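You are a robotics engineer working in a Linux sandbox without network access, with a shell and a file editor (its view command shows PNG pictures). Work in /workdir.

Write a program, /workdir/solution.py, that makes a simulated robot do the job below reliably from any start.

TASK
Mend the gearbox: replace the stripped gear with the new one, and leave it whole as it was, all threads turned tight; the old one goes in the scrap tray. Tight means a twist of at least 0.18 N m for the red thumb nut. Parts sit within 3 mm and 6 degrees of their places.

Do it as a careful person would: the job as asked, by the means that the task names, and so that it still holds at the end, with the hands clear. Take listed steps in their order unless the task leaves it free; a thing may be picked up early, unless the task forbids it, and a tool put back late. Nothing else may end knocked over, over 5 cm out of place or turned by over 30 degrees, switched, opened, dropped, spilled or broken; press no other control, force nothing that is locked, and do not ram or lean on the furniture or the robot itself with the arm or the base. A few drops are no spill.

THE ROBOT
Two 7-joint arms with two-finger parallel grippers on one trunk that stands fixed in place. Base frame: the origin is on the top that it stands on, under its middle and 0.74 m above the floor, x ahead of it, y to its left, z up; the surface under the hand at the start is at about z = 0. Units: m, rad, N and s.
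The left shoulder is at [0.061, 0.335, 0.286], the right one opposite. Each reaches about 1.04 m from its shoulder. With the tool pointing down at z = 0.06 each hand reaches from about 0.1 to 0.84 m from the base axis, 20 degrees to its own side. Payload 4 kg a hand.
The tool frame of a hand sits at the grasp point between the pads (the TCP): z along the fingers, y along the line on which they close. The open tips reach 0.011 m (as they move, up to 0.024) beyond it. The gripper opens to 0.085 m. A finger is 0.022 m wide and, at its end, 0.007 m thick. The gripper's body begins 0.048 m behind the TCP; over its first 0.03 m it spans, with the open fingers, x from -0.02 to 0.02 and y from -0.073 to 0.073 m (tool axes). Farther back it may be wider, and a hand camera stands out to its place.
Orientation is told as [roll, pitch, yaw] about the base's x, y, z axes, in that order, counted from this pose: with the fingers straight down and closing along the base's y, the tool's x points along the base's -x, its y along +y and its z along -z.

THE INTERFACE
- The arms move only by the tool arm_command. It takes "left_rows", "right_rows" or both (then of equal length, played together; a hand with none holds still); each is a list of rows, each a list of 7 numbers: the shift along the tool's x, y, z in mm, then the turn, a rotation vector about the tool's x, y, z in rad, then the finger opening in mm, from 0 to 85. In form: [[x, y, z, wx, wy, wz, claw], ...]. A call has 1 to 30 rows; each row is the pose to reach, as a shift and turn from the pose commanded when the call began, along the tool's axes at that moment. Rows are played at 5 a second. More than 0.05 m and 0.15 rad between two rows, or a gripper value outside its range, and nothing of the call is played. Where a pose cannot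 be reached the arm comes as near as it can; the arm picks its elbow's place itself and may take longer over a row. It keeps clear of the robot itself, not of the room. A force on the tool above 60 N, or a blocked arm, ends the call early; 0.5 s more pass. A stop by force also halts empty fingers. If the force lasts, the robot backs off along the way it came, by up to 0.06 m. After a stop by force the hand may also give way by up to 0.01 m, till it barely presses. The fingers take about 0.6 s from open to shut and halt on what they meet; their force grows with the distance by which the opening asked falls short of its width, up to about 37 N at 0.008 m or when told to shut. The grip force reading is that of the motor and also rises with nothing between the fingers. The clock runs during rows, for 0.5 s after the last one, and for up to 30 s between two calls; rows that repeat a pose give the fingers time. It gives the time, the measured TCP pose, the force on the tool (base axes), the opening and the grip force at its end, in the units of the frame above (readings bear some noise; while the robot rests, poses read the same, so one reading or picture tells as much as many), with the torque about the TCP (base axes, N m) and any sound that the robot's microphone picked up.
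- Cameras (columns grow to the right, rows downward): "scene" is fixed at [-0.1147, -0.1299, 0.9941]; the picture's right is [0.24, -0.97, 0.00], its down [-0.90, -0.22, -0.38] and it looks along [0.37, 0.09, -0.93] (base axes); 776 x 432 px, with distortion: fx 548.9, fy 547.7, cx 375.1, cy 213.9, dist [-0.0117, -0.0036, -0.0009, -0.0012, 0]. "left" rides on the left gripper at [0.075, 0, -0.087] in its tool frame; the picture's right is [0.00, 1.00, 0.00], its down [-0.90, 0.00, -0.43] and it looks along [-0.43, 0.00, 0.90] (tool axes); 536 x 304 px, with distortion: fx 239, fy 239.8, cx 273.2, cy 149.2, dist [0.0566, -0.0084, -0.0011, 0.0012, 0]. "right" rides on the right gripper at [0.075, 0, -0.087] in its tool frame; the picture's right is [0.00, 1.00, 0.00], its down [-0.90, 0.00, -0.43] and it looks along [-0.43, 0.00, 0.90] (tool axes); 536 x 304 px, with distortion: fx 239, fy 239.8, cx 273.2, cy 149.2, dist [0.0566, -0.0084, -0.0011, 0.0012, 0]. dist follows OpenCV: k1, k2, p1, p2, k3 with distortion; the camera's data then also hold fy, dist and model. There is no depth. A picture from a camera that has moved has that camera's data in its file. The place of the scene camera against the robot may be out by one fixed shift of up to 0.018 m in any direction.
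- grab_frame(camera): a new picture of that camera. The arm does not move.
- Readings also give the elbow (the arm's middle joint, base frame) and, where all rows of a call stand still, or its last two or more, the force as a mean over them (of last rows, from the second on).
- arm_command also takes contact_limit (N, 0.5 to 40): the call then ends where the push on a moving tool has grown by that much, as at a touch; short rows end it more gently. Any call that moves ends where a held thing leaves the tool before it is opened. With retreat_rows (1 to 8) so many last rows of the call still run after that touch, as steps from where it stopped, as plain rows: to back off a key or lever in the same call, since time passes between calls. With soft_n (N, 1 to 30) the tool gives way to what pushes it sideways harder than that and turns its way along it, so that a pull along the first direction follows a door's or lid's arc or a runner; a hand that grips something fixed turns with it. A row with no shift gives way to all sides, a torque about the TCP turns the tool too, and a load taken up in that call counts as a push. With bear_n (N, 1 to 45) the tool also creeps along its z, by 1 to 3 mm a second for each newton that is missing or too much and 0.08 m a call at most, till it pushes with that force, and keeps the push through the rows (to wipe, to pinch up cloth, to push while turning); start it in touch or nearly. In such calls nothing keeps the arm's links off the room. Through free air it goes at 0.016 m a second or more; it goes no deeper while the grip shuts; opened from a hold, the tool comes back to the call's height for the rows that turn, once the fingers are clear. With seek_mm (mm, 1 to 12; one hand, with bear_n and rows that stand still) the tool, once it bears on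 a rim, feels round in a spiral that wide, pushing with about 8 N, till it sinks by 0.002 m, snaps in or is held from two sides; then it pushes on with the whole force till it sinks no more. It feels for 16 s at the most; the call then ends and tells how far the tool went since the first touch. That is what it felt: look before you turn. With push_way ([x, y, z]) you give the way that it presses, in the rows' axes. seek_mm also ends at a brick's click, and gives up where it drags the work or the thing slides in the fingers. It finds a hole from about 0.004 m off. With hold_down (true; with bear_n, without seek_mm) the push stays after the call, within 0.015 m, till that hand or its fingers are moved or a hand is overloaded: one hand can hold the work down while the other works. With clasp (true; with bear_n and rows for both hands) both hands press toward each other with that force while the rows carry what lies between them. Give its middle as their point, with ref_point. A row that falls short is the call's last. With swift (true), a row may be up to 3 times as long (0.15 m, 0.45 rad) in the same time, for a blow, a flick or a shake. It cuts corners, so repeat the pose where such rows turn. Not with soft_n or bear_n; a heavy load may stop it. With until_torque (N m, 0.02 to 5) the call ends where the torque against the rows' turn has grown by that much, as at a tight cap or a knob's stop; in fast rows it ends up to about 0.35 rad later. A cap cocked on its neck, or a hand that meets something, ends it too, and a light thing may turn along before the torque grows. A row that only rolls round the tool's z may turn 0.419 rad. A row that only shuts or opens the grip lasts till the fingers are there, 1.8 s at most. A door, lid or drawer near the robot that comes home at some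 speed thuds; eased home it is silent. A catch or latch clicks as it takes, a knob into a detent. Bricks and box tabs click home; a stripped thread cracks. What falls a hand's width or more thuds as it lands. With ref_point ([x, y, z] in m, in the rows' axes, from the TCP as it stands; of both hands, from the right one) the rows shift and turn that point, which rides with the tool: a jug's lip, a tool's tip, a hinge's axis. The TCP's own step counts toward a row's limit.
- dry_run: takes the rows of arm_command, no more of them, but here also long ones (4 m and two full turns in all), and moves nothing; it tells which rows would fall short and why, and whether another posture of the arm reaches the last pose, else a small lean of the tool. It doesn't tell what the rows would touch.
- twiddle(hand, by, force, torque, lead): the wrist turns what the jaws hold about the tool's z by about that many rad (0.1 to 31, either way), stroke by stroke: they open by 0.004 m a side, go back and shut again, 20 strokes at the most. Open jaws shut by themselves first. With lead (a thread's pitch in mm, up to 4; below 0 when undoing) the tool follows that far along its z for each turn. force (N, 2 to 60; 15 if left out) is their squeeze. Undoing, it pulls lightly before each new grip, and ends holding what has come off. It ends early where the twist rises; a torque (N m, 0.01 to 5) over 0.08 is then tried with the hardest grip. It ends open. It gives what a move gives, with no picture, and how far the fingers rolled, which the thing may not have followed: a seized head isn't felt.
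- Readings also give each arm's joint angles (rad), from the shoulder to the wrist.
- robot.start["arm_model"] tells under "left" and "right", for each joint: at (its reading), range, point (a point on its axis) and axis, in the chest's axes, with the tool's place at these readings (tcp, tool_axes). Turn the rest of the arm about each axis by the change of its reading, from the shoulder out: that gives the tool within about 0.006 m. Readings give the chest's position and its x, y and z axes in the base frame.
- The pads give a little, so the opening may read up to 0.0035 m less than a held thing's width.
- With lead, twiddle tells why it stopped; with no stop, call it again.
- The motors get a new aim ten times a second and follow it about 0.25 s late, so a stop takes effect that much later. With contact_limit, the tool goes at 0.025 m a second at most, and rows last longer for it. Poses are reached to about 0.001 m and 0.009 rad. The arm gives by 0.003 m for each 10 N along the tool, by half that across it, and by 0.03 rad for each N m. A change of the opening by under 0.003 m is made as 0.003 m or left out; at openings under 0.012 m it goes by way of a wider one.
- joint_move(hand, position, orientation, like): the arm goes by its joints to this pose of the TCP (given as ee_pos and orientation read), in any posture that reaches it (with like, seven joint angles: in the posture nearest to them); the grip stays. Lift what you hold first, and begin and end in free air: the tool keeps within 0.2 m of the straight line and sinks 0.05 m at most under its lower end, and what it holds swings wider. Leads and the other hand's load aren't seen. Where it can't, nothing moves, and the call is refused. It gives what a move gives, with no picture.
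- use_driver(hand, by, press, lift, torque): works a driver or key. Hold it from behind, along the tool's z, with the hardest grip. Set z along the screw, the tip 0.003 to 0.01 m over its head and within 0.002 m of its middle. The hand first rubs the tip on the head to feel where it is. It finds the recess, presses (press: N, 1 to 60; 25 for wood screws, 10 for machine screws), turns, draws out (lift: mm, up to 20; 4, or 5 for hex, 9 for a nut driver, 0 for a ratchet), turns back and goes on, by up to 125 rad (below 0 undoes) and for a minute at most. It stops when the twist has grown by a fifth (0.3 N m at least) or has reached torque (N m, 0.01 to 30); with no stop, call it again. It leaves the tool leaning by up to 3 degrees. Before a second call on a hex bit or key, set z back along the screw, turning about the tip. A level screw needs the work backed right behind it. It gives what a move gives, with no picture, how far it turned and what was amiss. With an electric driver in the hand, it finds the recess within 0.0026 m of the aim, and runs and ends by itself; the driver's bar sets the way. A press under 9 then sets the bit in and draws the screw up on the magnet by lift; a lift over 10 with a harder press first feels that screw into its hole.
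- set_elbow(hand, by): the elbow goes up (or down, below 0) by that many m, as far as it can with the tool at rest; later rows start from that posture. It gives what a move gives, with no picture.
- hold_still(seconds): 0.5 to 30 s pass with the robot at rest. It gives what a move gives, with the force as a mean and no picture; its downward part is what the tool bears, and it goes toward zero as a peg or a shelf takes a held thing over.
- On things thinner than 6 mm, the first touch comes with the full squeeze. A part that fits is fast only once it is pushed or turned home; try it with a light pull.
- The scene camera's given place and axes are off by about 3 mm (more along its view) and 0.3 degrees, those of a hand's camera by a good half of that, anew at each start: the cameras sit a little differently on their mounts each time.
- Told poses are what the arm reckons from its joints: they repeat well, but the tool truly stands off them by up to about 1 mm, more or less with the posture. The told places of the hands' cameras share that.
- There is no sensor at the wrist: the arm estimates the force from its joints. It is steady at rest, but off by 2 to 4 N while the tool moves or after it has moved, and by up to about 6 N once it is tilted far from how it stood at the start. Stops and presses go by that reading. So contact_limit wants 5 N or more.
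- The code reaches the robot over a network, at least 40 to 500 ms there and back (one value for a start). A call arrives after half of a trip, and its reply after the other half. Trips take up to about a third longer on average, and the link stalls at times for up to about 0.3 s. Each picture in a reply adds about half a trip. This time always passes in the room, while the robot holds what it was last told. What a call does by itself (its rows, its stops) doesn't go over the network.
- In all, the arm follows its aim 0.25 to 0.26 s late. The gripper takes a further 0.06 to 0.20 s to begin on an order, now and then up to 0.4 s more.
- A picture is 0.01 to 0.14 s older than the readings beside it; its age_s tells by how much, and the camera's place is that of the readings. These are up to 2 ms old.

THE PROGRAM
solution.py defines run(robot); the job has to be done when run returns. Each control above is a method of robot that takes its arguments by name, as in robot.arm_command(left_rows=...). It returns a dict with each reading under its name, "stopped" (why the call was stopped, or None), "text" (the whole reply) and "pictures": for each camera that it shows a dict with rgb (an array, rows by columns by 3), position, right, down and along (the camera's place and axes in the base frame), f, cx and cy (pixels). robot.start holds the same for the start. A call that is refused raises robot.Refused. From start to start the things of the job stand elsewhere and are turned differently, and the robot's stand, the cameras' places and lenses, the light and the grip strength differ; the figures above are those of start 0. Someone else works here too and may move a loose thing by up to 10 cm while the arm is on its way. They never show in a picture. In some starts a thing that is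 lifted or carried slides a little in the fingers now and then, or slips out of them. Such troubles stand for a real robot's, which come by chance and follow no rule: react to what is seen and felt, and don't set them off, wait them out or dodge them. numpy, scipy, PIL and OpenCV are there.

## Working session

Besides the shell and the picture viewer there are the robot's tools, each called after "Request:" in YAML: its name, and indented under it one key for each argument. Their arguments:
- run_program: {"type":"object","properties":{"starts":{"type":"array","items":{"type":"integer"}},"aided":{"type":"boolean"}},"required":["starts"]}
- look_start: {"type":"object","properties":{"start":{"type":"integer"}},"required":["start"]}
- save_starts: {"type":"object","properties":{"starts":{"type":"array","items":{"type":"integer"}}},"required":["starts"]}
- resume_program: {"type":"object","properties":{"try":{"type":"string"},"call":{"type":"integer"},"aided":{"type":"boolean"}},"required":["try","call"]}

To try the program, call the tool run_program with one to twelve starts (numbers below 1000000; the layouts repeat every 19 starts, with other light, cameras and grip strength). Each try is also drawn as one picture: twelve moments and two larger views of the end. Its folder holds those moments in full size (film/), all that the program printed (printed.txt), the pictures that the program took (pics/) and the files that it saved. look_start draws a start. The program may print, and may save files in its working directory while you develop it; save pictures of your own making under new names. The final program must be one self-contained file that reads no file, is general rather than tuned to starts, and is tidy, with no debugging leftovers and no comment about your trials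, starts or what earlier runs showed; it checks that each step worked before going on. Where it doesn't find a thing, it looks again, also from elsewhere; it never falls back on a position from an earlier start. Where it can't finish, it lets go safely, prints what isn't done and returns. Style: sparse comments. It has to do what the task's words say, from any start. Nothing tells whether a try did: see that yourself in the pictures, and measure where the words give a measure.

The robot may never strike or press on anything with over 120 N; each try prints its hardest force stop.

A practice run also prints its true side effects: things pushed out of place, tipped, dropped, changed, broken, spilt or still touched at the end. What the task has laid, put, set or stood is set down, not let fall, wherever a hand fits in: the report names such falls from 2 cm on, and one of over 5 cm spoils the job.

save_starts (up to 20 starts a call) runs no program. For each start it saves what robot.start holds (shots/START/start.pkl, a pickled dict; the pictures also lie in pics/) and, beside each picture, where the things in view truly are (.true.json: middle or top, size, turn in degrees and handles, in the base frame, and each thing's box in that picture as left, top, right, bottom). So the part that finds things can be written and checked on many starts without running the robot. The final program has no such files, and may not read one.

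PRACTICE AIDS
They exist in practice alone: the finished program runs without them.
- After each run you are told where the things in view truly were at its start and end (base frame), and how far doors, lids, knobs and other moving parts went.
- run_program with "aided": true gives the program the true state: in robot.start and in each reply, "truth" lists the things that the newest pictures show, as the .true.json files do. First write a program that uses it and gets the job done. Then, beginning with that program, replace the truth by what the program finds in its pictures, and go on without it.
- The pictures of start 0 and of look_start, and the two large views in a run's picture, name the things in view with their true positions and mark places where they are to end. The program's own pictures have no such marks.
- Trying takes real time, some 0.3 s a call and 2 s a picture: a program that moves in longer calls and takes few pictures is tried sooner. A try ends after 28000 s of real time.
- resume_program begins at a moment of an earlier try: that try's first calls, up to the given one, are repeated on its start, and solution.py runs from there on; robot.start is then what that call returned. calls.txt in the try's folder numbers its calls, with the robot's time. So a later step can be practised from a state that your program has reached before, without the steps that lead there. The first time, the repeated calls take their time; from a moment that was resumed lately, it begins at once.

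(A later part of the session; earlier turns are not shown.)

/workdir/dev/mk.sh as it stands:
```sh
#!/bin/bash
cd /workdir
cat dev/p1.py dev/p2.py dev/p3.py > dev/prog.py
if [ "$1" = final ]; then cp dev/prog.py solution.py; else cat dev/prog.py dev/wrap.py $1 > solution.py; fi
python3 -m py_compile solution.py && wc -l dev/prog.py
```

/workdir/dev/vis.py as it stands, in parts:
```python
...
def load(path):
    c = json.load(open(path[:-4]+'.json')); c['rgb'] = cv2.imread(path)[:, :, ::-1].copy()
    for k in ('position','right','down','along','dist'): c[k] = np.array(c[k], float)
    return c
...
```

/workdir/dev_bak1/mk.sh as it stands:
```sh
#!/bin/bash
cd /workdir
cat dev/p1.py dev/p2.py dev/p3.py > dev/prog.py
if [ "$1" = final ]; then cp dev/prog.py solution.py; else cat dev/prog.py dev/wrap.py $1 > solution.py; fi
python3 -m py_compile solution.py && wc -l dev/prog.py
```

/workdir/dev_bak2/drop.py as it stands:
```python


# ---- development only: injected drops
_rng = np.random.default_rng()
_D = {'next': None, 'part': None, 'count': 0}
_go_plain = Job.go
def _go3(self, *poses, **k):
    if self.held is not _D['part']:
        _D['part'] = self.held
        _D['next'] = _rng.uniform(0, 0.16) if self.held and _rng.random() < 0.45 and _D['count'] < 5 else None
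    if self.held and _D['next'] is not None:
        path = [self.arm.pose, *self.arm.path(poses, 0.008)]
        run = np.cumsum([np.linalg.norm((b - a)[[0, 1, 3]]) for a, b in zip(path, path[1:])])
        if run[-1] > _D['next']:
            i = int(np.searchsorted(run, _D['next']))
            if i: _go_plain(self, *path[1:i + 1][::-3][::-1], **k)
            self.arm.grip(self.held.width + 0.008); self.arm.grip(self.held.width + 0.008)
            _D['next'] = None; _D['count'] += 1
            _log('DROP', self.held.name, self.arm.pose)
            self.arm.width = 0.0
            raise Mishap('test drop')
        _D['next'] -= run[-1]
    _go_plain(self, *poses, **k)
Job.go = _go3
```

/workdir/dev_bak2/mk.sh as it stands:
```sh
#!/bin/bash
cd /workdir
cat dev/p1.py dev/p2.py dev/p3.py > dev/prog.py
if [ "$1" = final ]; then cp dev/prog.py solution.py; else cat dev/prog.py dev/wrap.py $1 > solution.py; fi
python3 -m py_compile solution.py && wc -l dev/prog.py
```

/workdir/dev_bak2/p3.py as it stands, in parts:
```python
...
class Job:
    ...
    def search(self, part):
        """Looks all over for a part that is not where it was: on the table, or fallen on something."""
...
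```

```bash
cd /workdir; grep -v '  cmd' runs/045_start202/log.txt | cut -c1-260 | head -60
```

```text
[0 0] MISHAP resumed
[7 496] HUNT wide new gear [0.0401 0.2286 0.0105] lean 2 az -18 score 0.78 truth [([0.042, 0.229, 0.01], 120.0, 0)] err [-1.9 -0.4  0.5] cpu 3.1
[10 508] travel [0.1201 0.0686 1.9854 0.142  0.    ] top 0.330 elbow [0.0709, 0.2569, 0.7] j [-0.049, 0.656, -0.122]
[13 512] travel [0.2001 0.1086 2.6854 0.16   0.    ] top 0.160 elbow [0.0781, 0.28, 0.7029] j [-0.061, 0.737, -0.475]
[14 512] HUNT near new gear [0.0408 0.2281 0.011 ] lean 4 az -63 score 0.89 truth [([0.042, 0.229, 0.01], 120.0, 0)] err [-1.2 -0.9  1. ] cpu 1.5
[14 512] set_right new gear -> None  cpu 5.4
[21 525] travel [ 0.0448  0.2168  1.9128  0.0828 -0.52  ] top 0.160 elbow [0.084, 0.1359, 0.659] j [-0.183, 0.733, -0.009]
[22 525]   fit pale z 0.0070 [ 0.0417  0.2284 -0.6251] score 1.19 moved [0.9 0.4] [('new gea', [-0.3, -0.6], 0.01, 120.0, 0)]
[24 530] lower 0.0377933418285447 -> 0.00030665817145530266  cpu 0.0
[25 532] pick new gear -> None (array([ 0.0456,  0.2171,  1.9139,  0.038 , -0.52  ]), 0.0148) cpu 1.0
[26 532] free_place new gear -> [0.325  0.245  3.1416]  cpu 0.2
[35 547] travel [ 0.3369  0.245   3.1416  0.0829 -0.52  ] top 0.083 elbow [0.305, 0.1972, 0.6011] j [-0.368, 1.169, 0.183]
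[36 552] lower 0.0377933418285447 -> 0.0002066581714552998  cpu 0.0
[39 555] let_go new gear [0.325  0.245  3.1416] 0.0 -> None [('new gea', [0.324, 0.245, 0.01], -163.0, 0), ('gearbox', [0.28, 0.17, 0.016], 0.0, 0), ('red thu', [0.131, -0.175, 0.008], -105.0, 0), ('red thu', [0.145, -0.219, 0.008], -81.0, 0), ('strippe', [0.0
[39 555] put_down [0.325  0.245  3.1416] 0.0 -> None  cpu 0.2
[43 562] travel [0.325  0.245  2.9442 0.0805 0.    ] top 0.080 elbow [0.1909, 0.2362, 0.6749] j [-0.389, 0.447, 0.311]
[44 562]   fit pale z 0.0070 [0.3234 0.2445 3.1416] score 1.51 moved [-1.6 -0.5] [('new gea', [-0.6, -0.5], 0.01, -163.0, 0)]
[46 568] lower 0.0355 -> -0.0002999999999999947  cpu 0.0
[47 569] pick new gear -> None (array([0.3235, 0.2446, 2.946 , 0.0354, 0.    ]), 0.0152) cpu 1.0
[51 583] lower 0.08149999999999999 -> -0.00019999999999999185  cpu 0.0
[51 583] travel [ 0.1393 -0.0349  2.0716  0.0815  0.    ] top 0.200 elbow [0.1011, 0.1319, 0.655] j [-0.051, 0.574, -0.234]
[52 583]   fit dark z 0.0658 [ 0.1386 -0.0349  2.072 ] score 0.77 moved [ 0.1 -0.3] [('new gea', [-0.4, 0.1], 0.056, 146.0, 0)]
[53 585] hold_over [np.float64(0.13929812680047876), np.float64(-0.03486181948483175), np.float64(2.071621774303231)] 0.014 0.026 -> [ 0.1391 -0.0346  2.0716  0.0495  0.    ] [-0.0003  0.     -0.0355] cpu 0.2
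[54 588] lower 0.049499999999999995 -> 6.938893903907228e-18  cpu 0.0
[54 588] slide_on [ 0.1391 -0.0346  2.0716  0.0495  0.    ] 0.011 -> None  cpu 0.0
[57 591] let_go new gear [np.float64(0.13929812680047876), np.float64(-0.03486181948483175), 0] 0.014 -> None [('new gea', [0.14, -0.035, 0.024], 145.0, 0), ('gearbox', [0.28, 0.17, 0.016], 0.0, 0), ('red thu', [0.131, -0.175, 0.008], -105.0, 0), ('red thu', [
[60 598] lower 0.0605 -> 0.0011999999999999997  cpu 0.0
[64 609] travel [0.288  0.179  3.1416 0.0755 0.    ] top 0.179 elbow [0.162, 0.1969, 0.672] j [-0.438, 0.433, -0.105]
[65 609]   fit dark z 0.0310 [0.2792 0.1696 3.1388] score 0.78 moved [-8.8 -9.4] [('gearbox', [-0.8, -0.4], 0.016, 0.0, 0)]
[67 612] travel [0.2792 0.1696 3.1388 0.0755 0.    ] top 0.076 elbow [0.1543, 0.1939, 0.6729] j [-0.44, 0.428, -0.15]
[68 612]   fit dark z 0.0310 [0.2789 0.1698 3.1388] score 0.91 moved [-0.3  0.2] [('gearbox', [-1.1, -0.2], 0.016, 0.0, 0)]
[70 619] lower 0.0305 -> 9.99999999999994e-05  cpu 0.0
[71 620] pick cover -> None (array([0.2788, 0.1698, 3.1388, 0.0306, 0.    ]), 0.0548) cpu 2.0
[76 637] lower 0.0925 -> -0.00020000000000000573  cpu 0.0
[76 637] travel [ 0.1393 -0.0454  1.5716  0.0925  0.    ] top 0.301 elbow [0.0759, 0.129, 0.655] j [-0.166, 0.639, 0.375]
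[77 637]   fit dark z 0.0928 [ 0.1391 -0.0456  1.571 ] score 0.58 moved [-0.2 -0.7] [('gearbox', [-0.9, -0.6], 0.078, -90.0, 1)]
[78 638] hold_over [ 0.1393 -0.0454  1.5716] 0.012 0.044 -> [ 0.1393 -0.0446  1.5716  0.0425  0.    ] [-0.0007  0.     -0.0305] cpu 0.2
[79 643] lower 0.042499999999999996 -> 0.00030000000000000165  cpu 0.0
[79 643] slide_on [ 0.1393 -0.0446  1.5716  0.0425  0.    ] 0.002 -> None  cpu 0.0
[82 646] let_go cover [ 0.1393 -0.0454  1.5716] 0.012 -> None [('new gea', [0.14, -0.035, 0.024], 145.0, 0), ('gearbox', [0.14, -0.045, 0.028], -90.0, 0), ('red thu', [0.131, -0.175, 0.008], -105.0, 0), ('red thu', [0.145, -0.219, 0.008], -81.0, 0), ('strippe'
[85 652] lower 0.067 -> -0.0003000000000000086  cpu 0.0
```

```bash
cd /workdir; python3 - <<'E'
import json,glob,os
for k in range(19):
    fs=glob.glob(f'shots/{k}/pics/*.true.json')
    seen={}
    for f in fs:
        d=json.load(open(f))
        L=d if isinstance(d,list) else d.get('things',d)
        for t in L:
            if isinstance(t,dict) and any(w in t['name'] for w in('tray','new gear','cover')): seen[t['name']]=(t.get('centre') or t.get('top') or t.get('middle'), t.get('yaw'))
    print(k,seen)
E
grep -l -i 'tray is not where' runs/*/printed.txt | head; grep -h 'not where it was' runs/*/printed.txt | sort | uniq -c
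```

```text
0 {'new gear': ([0.112, 0.124, 0.01], -161.0), 'gearbox cover': ([0.19, -0.045, 0.028], -90.0), 'scrap tray': ([0.188, -0.22, 0.011], -98.0)}
1 {'new gear': ([0.088, -0.241, 0.01], 110.0), 'gearbox cover': ([0.19, -0.095, 0.028], -90.0), 'scrap tray': ([0.197, -0.302, 0.004], -82.0)}
2 {'new gear': ([0.258, -0.114, 0.01], -82.0), 'gearbox cover': ([0.19, -0.095, 0.028], -90.0), 'scrap tray': ([0.205, -0.268, 0.004], -3.0)}
3 {'new gear': ([0.226, -0.08, 0.01], -94.0), 'gearbox cover': ([0.14, -0.045, 0.028], -90.0), 'scrap tray': ([0.022, -0.186, 0.004], -124.0)}
4 {'gearbox cover': ([0.19, -0.045, 0.028], -90.0), 'scrap tray': ([0.222, -0.233, 0.011], -173.0)}
5 {'new gear': ([0.221, 0.017, 0.01], 75.0), 'gearbox cover': ([0.14, -0.045, 0.028], -90.0), 'scrap tray': ([0.038, -0.167, 0.004], -80.0)}
6 {'new gear': ([0.218, 0.131, 0.01], 72.0), 'gearbox cover': ([0.19, -0.095, 0.028], -90.0), 'scrap tray': ([0.246, -0.284, 0.011], -100.0)}
7 {'new gear': ([0.107, 0.109, 0.01], 15.0), 'gearbox cover': ([0.14, -0.045, 0.028], -90.0), 'scrap tray': ([0.029, -0.182, 0.004], -103.0)}
8 {'gearbox cover': ([0.14, -0.045, 0.028], -90.0)}
9 {'new gear': ([0.138, 0.17, 0.01], -93.0), 'gearbox cover': ([0.14, -0.045, 0.028], -90.0), 'scrap tray': ([0.059, -0.199, 0.004], -92.0)}
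10 {'new gear': ([0.165, 0.142, 0.01], 144.0), 'gearbox cover': ([0.19, -0.095, 0.028], -90.0), 'scrap tray': ([0.178, -0.291, 0.011], -96.0)}
11 {'new gear': ([0.261, 0.122, 0.01], 145.0), 'gearbox cover': ([0.14, -0.045, 0.028], -90.0), 'scrap tray': ([-0.001, -0.197, 0.004], -79.0)}
12 {'gearbox cover': ([0.14, -0.045, 0.028], -90.0), 'scrap tray': ([-0.003, -0.153, 0.004], -128.0)}
13 {'new gear': ([0.265, 0.064, 0.01], 101.0), 'gearbox cover': ([0.19, -0.095, 0.028], -90.0), 'scrap tray': ([0.207, -0.293, 0.004], -29.0)}
14 {'gearbox cover': ([0.19, -0.095, 0.028], -90.0), 'scrap tray': ([0.211, -0.278, 0.004], 32.0)}
15 {'new gear': ([0.288, -0.162, 0.01], -158.0), 'gearbox cover': ([0.19, -0.095, 0.028], -90.0), 'scrap tray': ([0.206, -0.267, 0.004], -173.0)}
16 {'new gear': ([0.158, 0.066, 0.01], -160.0), 'gearbox cover': ([0.19, -0.095, 0.028], -90.0), 'scrap tray': ([0.196, -0.304, 0.011], -100.0)}
17 {'new gear': ([0.11, -0.024, 0.01], 153.0), 'gearbox cover': ([0.19, -0.095, 0.028], -90.0), 'scrap tray': ([0.172, -0.277, 0.011], -84.0)}
18 {'new gear': ([0.131, 0.112, 0.01], 9.0), 'gearbox cover': ([0.19, -0.045, 0.028], -90.0), 'scrap tray': ([0.07, -0.139, 0.004], -61.0)}
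      2 the cover is not where it was; trying again
      3 the new gear is not where it was; trying again
```

```bash
cd /workdir; grep -H 'not where it was' runs/*/printed.txt; python3 - <<'E'
import re,glob
n=0;runs=0
for f in sorted(glob.glob('runs/*/log.txt')):
    runs+=1
    L=[l for l in open(f) if 'fit yellow' in l]
    for l in L[1:]:
        m=re.search(r'moved \[\s*(-?[\d.]+)\s+(-?[\d.]+)',l); n+=1
        if m and max(abs(float(m[1])),abs(float(m[2])))>8: print(f,l[:170].strip())
print(n,runs)
E
```

```text
runs/030_start2/printed.txt:the new gear is not where it was; trying again
runs/041_start3/printed.txt:the new gear is not where it was; trying again
runs/041_start6/printed.txt:the cover is not where it was; trying again
runs/042_start7/printed.txt:the cover is not where it was; trying again
runs/043_start202/printed.txt:the new gear is not where it was; trying again
runs/019_start0/log.txt [188 368]   fit yellow z 0.0220 [ 0.1777 -0.2292 -0.1377] score 0.70 moved [-10.7  -7.6] []
runs/019_start0/log.txt [191 370]   fit yellow z 0.0220 [ 0.1883 -0.2199 -1.6967] score 0.68 moved [10.7  9.3] [('scrap t', [0.3, 0.1], 0.011, -98.0, 0)]
runs/019_start0/log.txt [194 372]   fit yellow z 0.0220 [ 0.1772 -0.2292 -3.2756] score 0.71 moved [-11.1  -9.3] []
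runs/019_start0/log.txt [197 374]   fit yellow z 0.0220 [ 0.1883 -0.2203 -4.8413] score 0.67 moved [11.1  8.9] [('scrap t', [0.3, -0.3], 0.011, -98.0, 0)]
runs/032_start1/log.txt [186 368]   fit yellow z 0.0220 [ 0.1953 -0.3133  0.1354] score 0.60 moved [ -2.7 -10.7] []
runs/032_start1/log.txt [189 370]   fit yellow z 0.0220 [ 0.198  -0.3027  1.7099] score 0.74 moved [ 2.7 10.7] [('scrap t', [1.0, -0.7], 0.011, -82.0, 0)]
runs/032_start1/log.txt [192 372]   fit yellow z 0.0220 [ 0.1953 -0.3133  0.1524] score 0.60 moved [ -2.7 -10.7] []
runs/032_start1/log.txt [195 373]   fit yellow z 0.0220 [ 0.198  -0.3027 -1.439 ] score 0.74 moved [ 2.7 10.7] [('scrap t', [1.0, -0.7], 0.011, -82.0, 0)]
runs/032_start3/log.txt [190 367]   fit yellow z 0.0220 [ 0.014  -0.1947 -0.5925] score 0.55 moved [-12.   -6.7] []
runs/038_start1/log.txt [297 530]   fit yellow z 0.0220 [ 0.194  -0.3133  0.1354] score 0.60 moved [ -4.  -10.7] []
runs/038_start1/log.txt [300 531]   fit yellow z 0.0220 [ 0.198  -0.3027  1.693 ] score 0.73 moved [ 4.  10.7] [('scrap t', [1.0, -0.7], 0.011, -82.0, 0)]
runs/038_start1/log.txt [303 533]   fit yellow z 0.0220 [ 0.1953 -0.3133  0.1354] score 0.60 moved [ -2.7 -10.7] []
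runs/038_start1/log.txt [306 534]   fit yellow z 0.0220 [ 0.198  -0.3027  1.7099] score 0.75 moved [ 2.7 10.7] [('scrap t', [1.0, -0.7], 0.011, -82.0, 0)]
94 83
```

```bash
cd /workdir; cat > /tmp/odds.py <<'E'

_ODDS, _MOST = {'first nut': 0.25, 'second nut': 0.25, 'cover': 0.35, 'new gear': 0.5, 'stripped gear': 0.5}, 3
_FAR = 0.12
E
dev/mk.sh "dev/drop.py /tmp/odds.py"; cat dev/h.sh
```

```text
1544 dev/prog.py
#!/bin/bash
# recovery lines of runs
for r in "$@"; do echo "== $r"; grep -h "DROP\|HUNT\|HANDHOLD\|MISHAP\|TROUBLE\|Error\|REFUSED\|CHEAT\|leant" $r/log.txt | grep -v "test drop" | sed "s/np.float64//g; s/ cpu.*//; s/  */ /g; s/truth//; s/[][(),]//g; s/ az [-0-9]*//; s/\(\.[0-9][0-9][0-9]\)[0-9]/\1/g; s/ [0-9]* / /" | cut -c1-130 | head -${N:-45}; done
```

Request:
run_program:
  starts: [1,4,5,8,12,16]
  aided: true

```text
start 1: the program ran to its end; ended at 1242 s after 720 calls; force stops 0; side effects: none; picture: runs/046_start1/film.png
truly, at the start (base frame, m): steel pinion middle [0.19, -0.057, 0.024], turned -77.0 degrees; drive gear middle [0.19, -0.122, 0.024], turned -84.0 degrees; new gear middle [0.088, -0.241, 0.01], turned 110.0 degrees; gearbox cover middle [0.19, -0.095, 0.028], turned -90.0 degrees; red thumb nut middle [0.19, -0.027, 0.05], turned -90.0 degrees; red thumb nut middle [0.19, -0.163, 0.05], turned -90.0 degrees; stripped gear middle [0.19, -0.084, 0.024], turned -90.0 degrees; scrap tray top [0.197, -0.302, 0.004], turned -82.0 degrees; leaflet middle [0.524, -0.705, 0.133], turned -90.0 degrees; leaflet middle [0.438, -0.198, 0.133], turned -83.0 degrees; red card box lid flap middle [0.362, -0.705, 0.002], turned to 0.0 degrees (shut 90.0, open 0.0); red card box left lid wing middle [0.292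, -0.608, 0.002], turned to 0.0 degrees (shut 90.0, open 0.0); red card box lid middle [0.29, -0.705, 0.002], turned to -0.0 degrees (shut 90.0, open 0.0); red card box left back ear middle [0.212, -0.598, 0.002], turned to 0.0 degrees (shut 90.0, open 0.0); red card box right lid wing middle [0.292, -0.802, 0.002], turned to 0.0 degrees (shut 90.0, open 0.0); red card box back wall middle [0.213, -0.705, 0.002], turned to -0.0 degrees (shut 90.0, open 0.0)
truly, at the end (base frame, m): steel pinion middle [0.19, -0.057, 0.024], turned -82.0 degrees; drive gear middle [0.19, -0.123, 0.024], turned -86.0 degrees; new gear middle [0.19, -0.085, 0.024], turned -18.0 degrees; gearbox cover middle [0.189, -0.095, 0.027], turned -90.0 degrees; red thumb nut middle [0.19, -0.027, 0.05], turned 110.0 degrees; red thumb nut middle [0.19, -0.163, 0.05], turned 9.0 degrees; stripped gear middle [0.197, -0.301, 0.014], turned -108.0 degrees; scrap tray top [0.197, -0.306, 0.004], turned -82.0 degrees; red card box back wall middle [0.213, -0.705, 0.002], turned to -0.0 degrees (shut 90.0, open 0.0); red card box lid middle [0.29, -0.705, 0.002], turned to -0.0 degrees (shut 90.0, open 0.0); red card box middle [0.131, -0.705, 0.002], turned -90.0 degrees; red card box left back ear middle [0.212, -0.598, 0.002], turned to 0.0 degrees (shut 90.0, open 0.0); red card box right back ear middle [0.212, -0.812, 0.002], turned to 0.0 degrees (shut 90.0, open 0.0); red card box left lid wing middle [0.292, -0.608, 0.002], turned to 0.0 degrees (shut 90.0, open 0.0); red card box right lid wing middle [0.292, -0.802, 0.002], turned to 0.0 degrees (shut 90.0, open 0.0); leaflet middle [0.438, -0.198, 0.133], turned -83.0 degrees
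truly, parts that move: red card box lid flap turns from 90 (shut) to 0 (open) degrees: 0 at the start, 0 to 0 on the way, 0 at the end; red card box left lid wing turns from 90 (shut) to 0 (open) degrees: 0 at the start, 0 to 0 on the way, 0 at the end; red card box lid turns from 90 (shut) to 0 (open) degrees: -0 at the start, -0 to -0 on the way, -0 at the end; red card box left back ear turns from 90 (shut) to 0 (open) degrees: 0 at the start, 0 to 0 on the way, 0 at the end; red card box right lid wing turns from 90 (shut) to 0 (open) degrees: 0 at the start, 0 to 0 on the way, 0 at the end; red card box back wall turns from 90 (shut) to 0 (open) degrees: -0 at the start, -0 to -0 on the way, -0 at the end; red card box right back ear turns from 90 (shut) to 0 (open) degrees: 0 at the start, 0 to 0 on the way, 0 at the end; red card box left side turns from 90 (shut) to 0 (open) degrees: 0 at the start, 0 to 0 on the way, 0 at the end
test drop; trying again
test drop; trying again
test drop; trying again
The gearbox is mended.
elbow y max 0.351 cpu 46

start 4: the program ran to its end; ended at 1104 s after 481 calls; force stops 0; side effects: none; picture: runs/046_start4/film.png
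truly, at the start (base frame, m): steel pinion middle [0.19, -0.007, 0.024], turned -77.0 degrees; drive gear middle [0.19, -0.072, 0.024], turned -84.0 degrees; gearbox cover middle [0.19, -0.045, 0.028], turned -90.0 degrees; red thumb nut middle [0.19, 0.023, 0.05], turned -90.0 degrees; red thumb nut middle [0.19, -0.113, 0.05], turned -90.0 degrees; stripped gear middle [0.19, -0.034, 0.024], turned -90.0 degrees; leaflet middle [0.458, -0.167, 0.133], turned -101.0 degrees; scrap tray middle [0.222, -0.233, 0.011], turned -173.0 degrees; gear pack middle [0.207, -0.44, 0.01], turned 7.0 degrees; leaflet middle [0.524, -0.655, 0.133], turned -90.0 degrees; red card box left lid wing middle [0.292, -0.558, 0.002], turned to 0.0 degrees (shut 90.0, open 0.0)
truly, at the end (base frame, m): steel pinion middle [0.19, -0.007, 0.024], turned -77.0 degrees; drive gear middle [0.19, -0.072, 0.024], turned -84.0 degrees; new gear middle [0.19, -0.034, 0.024], turned 24.0 degrees; gearbox cover middle [0.19, -0.045, 0.027], turned -90.0 degrees; red thumb nut middle [0.19, 0.023, 0.05], turned -47.0 degrees; red thumb nut middle [0.19, -0.113, 0.05], turned -126.0 degrees; stripped gear middle [0.224, -0.234, 0.014], turned -81.0 degrees; scrap tray top [0.222, -0.233, 0.004], turned -173.0 degrees; red card box back wall middle [0.213, -0.655, 0.002], turned to -0.0 degrees (shut 90.0, open 0.0); red card box right back ear middle [0.212, -0.762, 0.002], turned to 0.0 degrees (shut 90.0, open 0.0); red card box lid middle [0.29, -0.655, 0.002], turned to -0.0 degrees (shut 90.0, open 0.0); leaflet middle [0.458, -0.167, 0.133], turned -101.0 degrees; red card box right lid wing middle [0.292, -0.752, 0.002], turned to 0.0 degrees (shut 90.0, open 0.0); red card box middle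 [0.131, -0.655, 0.002], turned -90.0 degrees; red card box right side middle [0.131, -0.762, 0.002], turned to 0.0 degrees (shut 90.0, open 0.0); red card box lid flap middle [0.362, -0.655, 0.002], turned to 0.0 degrees (shut 90.0, open 0.0)
truly, parts that move: red card box left lid wing turns from 90 (shut) to 0 (open) degrees: 0 at the start, 0 to 0 on the way, 0 at the end; red card box back wall turns from 90 (shut) to 0 (open) degrees: -0 at the start, -0 to -0 on the way, -0 at the end; red card box lid turns from 90 (shut) to 0 (open) degrees: -0 at the start, -0 to -0 on the way, -0 at the end; red card box lid flap turns from 90 (shut) to 0 (open) degrees: 0 at the start, 0 to 0 on the way, 0 at the end; red card box left back ear turns from 90 (shut) to 0 (open) degrees: 0 at the start, 0 to 0 on the way, 0 at the end; red card box left side turns from 90 (shut) to 0 (open) degrees: 0 at the start, 0 to 0 on the way, 0 at the end; red card box front wall turns from 90 (shut) to 0 (open) degrees: -0 at the start, -0 to -0 on the way, -0 at the end; red card box wall top turns from 90 (shut) to 0 (open) degrees: -0 at the start, -0 to -0 on the way, -0 at the end
test drop; trying again
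The gearbox is mended.
elbow y max 0.3488 cpu 23

start 5: the program ran to its end; ended at 1296 s after 644 calls; force stops 0; side effects: none; picture: runs/046_start5/film.png
truly, at the start (base frame, m): steel pinion middle [0.14, -0.007, 0.024], turned -77.0 degrees; drive gear middle [0.14, -0.072, 0.024], turned -84.0 degrees; new gear middle [0.221, 0.017, 0.01], turned 75.0 degrees; gearbox cover middle [0.14, -0.045, 0.028], turned -90.0 degrees; red thumb nut middle [0.14, 0.023, 0.05], turned -90.0 degrees; red thumb nut middle [0.14, -0.113, 0.05], turned -90.0 degrees; stripped gear middle [0.14, -0.034, 0.024], turned -90.0 degrees; scrap tray top [0.038, -0.167, 0.004], turned -80.0 degrees; leaflet middle [0.406, -0.157, 0.133], turned -86.0 degrees; gear pack middle [0.157, -0.44, 0.01], turned 7.0 degrees
truly, at the end (base frame, m): steel pinion middle [0.14, -0.007, 0.024], turned -62.0 degrees; drive gear middle [0.14, -0.072, 0.024], turned -78.0 degrees; new gear middle [0.14, -0.034, 0.024], turned 63.0 degrees; gearbox cover middle [0.141, -0.044, 0.027], turned -90.0 degrees; red thumb nut middle [0.14, 0.023, 0.05], turned -52.0 degrees; red thumb nut middle [0.14, -0.113, 0.05], turned -105.0 degrees; stripped gear middle [0.045, -0.17, 0.014], turned -131.0 degrees; scrap tray top [0.038, -0.167, 0.004], turned -80.0 degrees; leaflet middle [0.406, -0.157, 0.133], turned -86.0 degrees; red card box lid middle [0.24, -0.655, 0.002], turned to -0.0 degrees (shut 90.0, open 0.0); red card box right lid wing middle [0.242, -0.752, 0.002], turned to 0.0 degrees (shut 90.0, open 0.0); leaflet middle [0.474, -0.655, 0.133], turned -90.0 degrees; red card box back wall middle [0.163, -0.655, 0.002], turned to -0.0 degrees (shut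 90.0, open 0.0); red card box right back ear middle [0.162, -0.762, 0.002], turned to 0.0 degrees (shut 90.0, open 0.0); red card box lid flap middle [0.312, -0.655, 0.002], turned to 0.0 degrees (shut 90.0, open 0.0); red card box left lid wing middle [0.242, -0.558, 0.002], turned to 0.0 degrees (shut 90.0, open 0.0)
truly, parts that move: red card box lid turns from 90 (shut) to 0 (open) degrees: -0 at the start, -0 to -0 on the way, -0 at the end; red card box lid flap turns from 90 (shut) to 0 (open) degrees: 0 at the start, 0 to 0 on the way, 0 at the end; red card box left lid wing turns from 90 (shut) to 0 (open) degrees: 0 at the start, 0 to 0 on the way, 0 at the end; red card box back wall turns from 90 (shut) to 0 (open) degrees: -0 at the start, -0 to -0 on the way, -0 at the end; red card box left back ear turns from 90 (shut) to 0 (open) degrees: 0 at the start, 0 to 0 on the way, 0 at the end; red card box right lid wing turns from 90 (shut) to 0 (open) degrees: 0 at the start, 0 to 0 on the way, 0 at the end; red card box right back ear turns from 90 (shut) to 0 (open) degrees: 0 at the start, 0 to 0 on the way, 0 at the end
test drop; trying again
the second nut is not where it was; trying again
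The gearbox is mended.
elbow y max 0.369 cpu 71

start 8: the program ran to its end; ended at 1197 s after 550 calls; force stops 0; side effects: none; picture: runs/046_start8/film.png
truly, at the start (base frame, m): steel pinion middle [0.14, -0.007, 0.024], turned -77.0 degrees; drive gear middle [0.14, -0.072, 0.024], turned -84.0 degrees; gearbox cover middle [0.14, -0.045, 0.028], turned -90.0 degrees; red thumb nut middle [0.14, 0.023, 0.05], turned -90.0 degrees; red thumb nut middle [0.14, -0.113, 0.05], turned -90.0 degrees; stripped gear middle [0.14, -0.034, 0.024], turned -90.0 degrees; leaflet middle [0.377, -0.104, 0.133], turned -94.0 degrees
truly, at the end (base frame, m): steel pinion middle [0.14, -0.007, 0.024], turned -80.0 degrees; drive gear middle [0.14, -0.072, 0.024], turned -84.0 degrees; new gear middle [0.14, -0.034, 0.024], turned -118.0 degrees; gearbox cover middle [0.14, -0.045, 0.027], turned -90.0 degrees; red thumb nut middle [0.14, 0.023, 0.05], turned -53.0 degrees; red thumb nut middle [0.14, -0.113, 0.05], turned 5.0 degrees; stripped gear middle [0.157, -0.22, 0.014], turned -112.0 degrees; scrap tray top [0.156, -0.22, 0.004], turned 179.0 degrees; leaflet middle [0.377, -0.104, 0.133], turned -94.0 degrees; red card box lid middle [0.24, -0.655, 0.002], turned to -0.0 degrees (shut 90.0, open 0.0); red card box right lid wing middle [0.242, -0.752, 0.002], turned to 0.0 degrees (shut 90.0, open 0.0); leaflet middle [0.474, -0.655, 0.133], turned -90.0 degrees; red card box back wall middle [0.163, -0.655, 0.002], turned to -0.0 degrees (shut 90.0, open 0.0); red card box right back ear middle [0.162, -0.762, 0.002], turned to 0.0 degrees (shut 90.0, open 0.0); red card box lid flap middle [0.312, -0.655, 0.002], turned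 to 0.0 degrees (shut 90.0, open 0.0); red card box left lid wing middle [0.242, -0.558, 0.002], turned to 0.0 degrees (shut 90.0, open 0.0)
truly, parts that move: red card box lid turns from 90 (shut) to 0 (open) degrees: -0 at the start, -0 to -0 on the way, -0 at the end; red card box right lid wing turns from 90 (shut) to 0 (open) degrees: 0 at the start, 0 to 0 on the way, 0 at the end; red card box back wall turns from 90 (shut) to 0 (open) degrees: -0 at the start, -0 to -0 on the way, -0 at the end; red card box right back ear turns from 90 (shut) to 0 (open) degrees: 0 at the start, 0 to 0 on the way, 0 at the end; red card box lid flap turns from 90 (shut) to 0 (open) degrees: 0 at the start, 0 to 0 on the way, 0 at the end; red card box left lid wing turns from 90 (shut) to 0 (open) degrees: 0 at the start, 0 to 0 on the way, 0 at the end
the cover slipped out; trying again
the cover does not go on; trying again
the hand did not get where it was sent; trying again
the hand did not get where it was sent; trying again
something is in the way of the cover; trying again
the cover does not go on; trying again
the hand did not get where it was sent; trying again
the hand did not get where it was sent; trying again
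The gearbox is mended.
elbow y max 0.3699 cpu 41

start 12: the program ran to its end; ended at 841 s after 404 calls; force stops 0; side effects: none; picture: runs/046_start12/film.png
truly, at the start (base frame, m): steel pinion middle [0.14, -0.007, 0.024], turned -77.0 degrees; drive gear middle [0.14, -0.072, 0.024], turned -84.0 degrees; gearbox cover middle [0.14, -0.045, 0.028], turned -90.0 degrees; red thumb nut middle [0.14, 0.023, 0.05], turned -90.0 degrees; red thumb nut middle [0.14, -0.113, 0.05], turned -90.0 degrees; stripped gear middle [0.14, -0.034, 0.024], turned -90.0 degrees; scrap tray top [-0.003, -0.153, 0.004], turned -128.0 degrees; leaflet middle [0.304, -0.137, 0.133], turned -88.0 degrees
truly, at the end (base frame, m): steel pinion middle [0.14, -0.007, 0.024], turned -77.0 degrees; drive gear middle [0.14, -0.073, 0.024], turned -81.0 degrees; new gear middle [0.069, 0.173, 0.01], turned 120.0 degrees; gearbox cover middle [0.211, 0.007, 0.016], turned -92.0 degrees; red thumb nut middle [0.145, -0.176, 0.008], turned -91.0 degrees; red thumb nut middle [0.145, -0.22, 0.008], turned -87.0 degrees; stripped gear middle [0.14, -0.034, 0.024], turned -92.0 degrees; scrap tray top [-0.003, -0.153, 0.004], turned -128.0 degrees; leaflet middle [0.328, -0.141, 0.133], turned -93.0 degrees; red card box lid middle [0.24, -0.655, 0.002], turned to -0.0 degrees (shut 90.0, open 0.0); red card box right lid wing middle [0.242, -0.752, 0.002], turned to 0.0 degrees (shut 90.0, open 0.0); leaflet middle [0.474, -0.655, 0.133], turned -90.0 degrees; red card box back wall middle [0.163, -0.655, 0.002], turned to -0.0 degrees (shut 90.0, open 0.0); red card box right back ear middle [0.162, -0.762, 0.002], turned to 0.0 degrees (shut 90.0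, open 0.0); red card box lid flap middle [0.312, -0.655, 0.002], turned to 0.0 degrees (shut 90.0, open 0.0); red card box left lid wing middle [0.242, -0.558, 0.002], turned to 0.0 degrees (shut 90.0, open 0.0)
truly, parts that move: red card box lid turns from 90 (shut) to 0 (open) degrees: -0 at the start, -0 to -0 on the way, -0 at the end; red card box back wall turns from 90 (shut) to 0 (open) degrees: -0 at the start, -0 to -0 on the way, -0 at the end; red card box lid flap turns from 90 (shut) to 0 (open) degrees: 0 at the start, 0 to 0 on the way, 0 at the end; red card box left lid wing turns from 90 (shut) to 0 (open) degrees: 0 at the start, 0 to 0 on the way, 0 at the end; red card box left back ear turns from 90 (shut) to 0 (open) degrees: 0 at the start, 0 to 0 on the way, 0 at the end; red card box left side turns from 90 (shut) to 0 (open) degrees: 0 at the start, 0 to 0 on the way, 0 at the end; red card box left front ear turns from 90 (shut) to 0 (open) degrees: -0 at the start, -0 to -0 on the way, -0 at the end; red card box right lid wing turns from 90 (shut) to 0 (open) degrees: 0 at the start, 0 to 0 on the way, 0 at the end
test drop; trying again
the hand did not get where it was sent; trying again
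the cover cannot be gripped as it stands; trying again
Stopped: the cover is not to be seen. Not done: taking the cover off, finding the stripped gear, scrapping the stripped gear, fitting the new gear, putting the cover on, tightening the first nut, tightening the second nut.
elbow y max 0.3472 cpu 159

start 16: the program ran to its end; ended at 1081 s after 607 calls; force stops 0; side effects: none; picture: runs/046_start16/film.png
truly, at the start (base frame, m): steel pinion middle [0.19, -0.057, 0.024], turned -77.0 degrees; drive gear middle [0.19, -0.122, 0.024], turned -84.0 degrees; new gear middle [0.158, 0.066, 0.01], turned -160.0 degrees; gearbox cover middle [0.19, -0.095, 0.028], turned -90.0 degrees; red thumb nut middle [0.19, -0.027, 0.05], turned -90.0 degrees; red thumb nut middle [0.19, -0.163, 0.05], turned -90.0 degrees; stripped gear middle [0.19, -0.084, 0.024], turned -90.0 degrees; scrap tray top [0.196, -0.304, 0.004], turned -100.0 degrees; leaflet middle [0.433, -0.069, 0.133], turned -108.0 degrees; leaflet middle [0.524, -0.705, 0.133], turned -90.0 degrees; red card box left lid wing middle [0.292, -0.608, 0.002], turned to 0.0 degrees (shut 90.0, open 0.0); red card box lid flap middle [0.362, -0.705, 0.002], turned to 0.0 degrees (shut 90.0, open 0.0); red card box lid middle [0.29, -0.705, 0.002], turned to -0.0 degrees (shut 90.0, open 0.0); red card box back wall middle [0.213, -0.705, 0.002], turned to -0.0 degrees (shut 90.0, open 0.0); red card box left side middle [0.131, -0.598, 0.002], turned to 0.0 degrees (shut 90.0, open 0.0); scrap tray middle [0.196, -0.304, 0.011], turned -100.0 degrees
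truly, at the end (base frame, m): steel pinion middle [0.19, -0.057, 0.024], turned -82.0 degrees; drive gear middle [0.19, -0.122, 0.024], turned -86.0 degrees; new gear middle [0.19, -0.085, 0.024], turned 178.0 degrees; gearbox cover middle [0.19, -0.096, 0.027], turned -89.0 degrees; red thumb nut middle [0.19, -0.027, 0.05], turned -59.0 degrees; red thumb nut middle [0.19, -0.163, 0.05], turned 129.0 degrees; stripped gear middle [0.199, -0.305, 0.014], turned -78.0 degrees; scrap tray top [0.196, -0.304, 0.004], turned -100.0 degrees; leaflet middle [0.433, -0.069, 0.133], turned -108.0 degrees; red card box back wall middle [0.213, -0.705, 0.002], turned to -0.0 degrees (shut 90.0, open 0.0); red card box lid middle [0.29, -0.705, 0.002], turned to -0.0 degrees (shut 90.0, open 0.0); red card box middle [0.131, -0.705, 0.002], turned -90.0 degrees; red card box left back ear middle [0.212, -0.598, 0.002], turned to 0.0 degrees (shut 90.0, open 0.0); red card box right back ear middle [0.212, -0.812, 0.002], turned to 0.0 degrees (shut 90.0, open 0.0); red card box left lid wing middle [0.292, -0.608, 0.002], turned to 0.0 degrees (shut 90.0, open 0.0); red card box right lid wing middle [0.292, -0.802, 0.002], turned to 0.0 degrees (shut 90.0, open 0.0)
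truly, parts that move: red card box left lid wing turns from 90 (shut) to 0 (open) degrees: 0 at the start, 0 to 0 on the way, 0 at the end; red card box lid flap turns from 90 (shut) to 0 (open) degrees: 0 at the start, 0 to 0 on the way, 0 at the end; red card box lid turns from 90 (shut) to 0 (open) degrees: -0 at the start, -0 to -0 on the way, -0 at the end; red card box back wall turns from 90 (shut) to 0 (open) degrees: -0 at the start, -0 to -0 on the way, -0 at the end; red card box left side turns from 90 (shut) to 0 (open) degrees: 0 at the start, 0 to 0 on the way, 0 at the end; red card box right back ear turns from 90 (shut) to 0 (open) degrees: 0 at the start, 0 to 0 on the way, 0 at the end; red card box right lid wing turns from 90 (shut) to 0 (open) degrees: 0 at the start, 0 to 0 on the way, 0 at the end; red card box left front ear turns from 90 (shut) to 0 (open) degrees: -0 at the start, -0 to -0 on the way, -0 at the end
test drop; trying again
the second nut slipped out; trying again
test drop; trying again
The gearbox is mended.
elbow y max 0.3452 cpu 44
```

```bash
cd /workdir; N=60 dev/h.sh runs/046_start12 runs/046_start8
```

```text
== runs/046_start12
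176 DROP cover  0.153 -0.037 1.569 0.107 0. 
183 HUNT wide cover  0.157 -0.064 0.042 lean 95 score 0.55  0.198 0.002 0.031 -88.0 126 err -41. -66.7 11.3
193 HUNT near cover  0.189 -0.020 0.045 lean 94 score 0.48  0.198 0.002 0.031 -88.0 126 err  -8.6 -22.2 14.6
193 HUNT wide cover 0.191 0.006 0.021 lean 8 score 0.55  0.198 0.002 0.031 -88.0 126 err -6.6 4.1 -9.5
203 HUNT near cover 0.214 0.004 0.028 lean 86 score 0.59  0.198 0.002 0.031 -88.0 126 err 16.1 2. -2.2
214 HUNT wide cover  0.145 -0.113 0.076 lean 76 score 0.52  0.198 0.002 0.031 -88.0 126 err  -52.5 -115. 45.1
224 HUNT near cover  0.194 -0.049 0.032  lean 88 score 0.39  0.198 0.002 0.031 -88.0 126 err  -3.7 -51.6 1. 
224 HUNT wide cover  0.207 -0.017 0.053  lean 90 score 0.50  0.198 0.002 0.031 -88.0 126 err  9.4 -19. 22. 
234 HUNT near cover 0.214 0.002 0.033 lean 83 score 0.59  0.198 0.002 0.031 -88.0 126 err 16.3 0.5 2.9
235 HANDHOLD cover 0.214 0.002 1.641 0.063 0.  open 0.052 last 0.0 cost 1.62 failed 0
236 HANDHOLD cover 0.214 0.002 1.641 0.063 0.  open 0.052 last 0.0 cost 1.62 failed 0
237 HANDHOLD cover 0.214 0.002 1.641 0.063 0.  open 0.052 last 0.0 cost 1.62 failed 0
238 HANDHOLD cover 0.214 0.002 1.641 0.063 0.  open 0.052 last 0.0 cost 1.62 failed 0
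245 MISHAP the hand did not get where it was sent
255 HUNT near cover 0.199 0.001 0.025  lean 171 score 0.62  0.2 0.001 0.021 -87.0 167 err -0.3 0.2 4. 
262 HUNT wide cover 0.193 0.000 0.026 lean 164 score 0.58  0.2 0.001 0.021 -87.0 167 err -6.9 -0.3 5.3
272 HUNT near cover 0.197 0.001 0.025 lean 178 score 0.60  0.2 0.001 0.021 -87.0 167 err -2.2 0.3 4.3
272 HUNT wide cover  0.154 -0.106 0.061 lean 56 score 0.53  0.2 0.001 0.021 -87.0 167 err  -45.6 -107.4 40.4
283 HUNT near cover  0.140 -0.044 0.027 lean 0 score 1.00  0.2 0.001 0.021 -87.0 167 err -59.9 -45.4 6.5
304 MISHAP the cover cannot be gripped as it stands
313 HUNT near cover  0.175 -0.025 0.034 lean 77 score 0.41  0.211 0.007 0.016 -92.0 180 err -35.3 -32.8 18.1
320 HUNT wide cover -0.033 0.049 0.032 lean 120 score 0.53  0.211 0.007 0.016 -92.0 180 err -244.2 42.1 16.4
357 HUNT near cover -0.020 0.043 0.040 lean 117 score 0.50  0.211 0.007 0.016 -92.0 180 err -231.3 36.9 24.8
357 HUNT wide cover  0.132 -0.060 0.034  lean 95 score 0.50  0.211 0.007 0.016 -92.0 180 err -78.3 -67.2 18. 
367 HUNT near cover  0.176 -0.027 0.035 lean 94 score 0.42  0.211 0.007 0.016 -92.0 180 err -34.4 -34.4 19.2
378 HUNT wide cover  0.193 -0.013 0.020 lean 8 score 0.54  0.211 0.007 0.016 -92.0 180 err -17.8 -20.3 4.4
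389 HUNT near cover  0.152 -0.033 0.031 lean 102 score 0.46  0.211 0.007 0.016 -92.0 180 err -58.7 -40.1 15.8
389 HUNT wide cover  0.198 -0.062 0.047 lean 106 score 0.46  0.211 0.007 0.016 -92.0 180 err -12.3 -69.2 31.7
401 HUNT near cover  0.164 -0.028 0.040 lean 108 score 0.44  0.211 0.007 0.016 -92.0 180 err -46.8 -35.3 24.7
== runs/046_start8
257 MISHAP the cover slipped out
264 HUNT wide cover 0.203 0.094 0.015 lean 0 score 1.09  0.203 0.094 0.016 -69.0 0 err  0.4 0.2 -0.3
274 HUNT near cover 0.203 0.093 0.016 lean 2 score 0.94  0.203 0.094 0.016 -69.0 0 err  0.6 -0.1 0.4
288 MISHAP the cover does not go on
289 MISHAP the hand did not get where it was sent
290 MISHAP the hand did not get where it was sent
295 MISHAP something is in the way of the cover
314 HUNT near cover 0.294 0.184 0.016 lean 2 score 0.92  0.295 0.185 0.016 -15.0 0 err -0.8 -0.5 0.3
329 MISHAP the cover does not go on
330 MISHAP the hand did not get where it was sent
331 MISHAP the hand did not get where it was sent
350 HUNT near cover 0.203 0.093 0.018 lean 5 score 0.89  0.205 0.094 0.016 -61.0 0 err -1.2 -0.2 2.1
```

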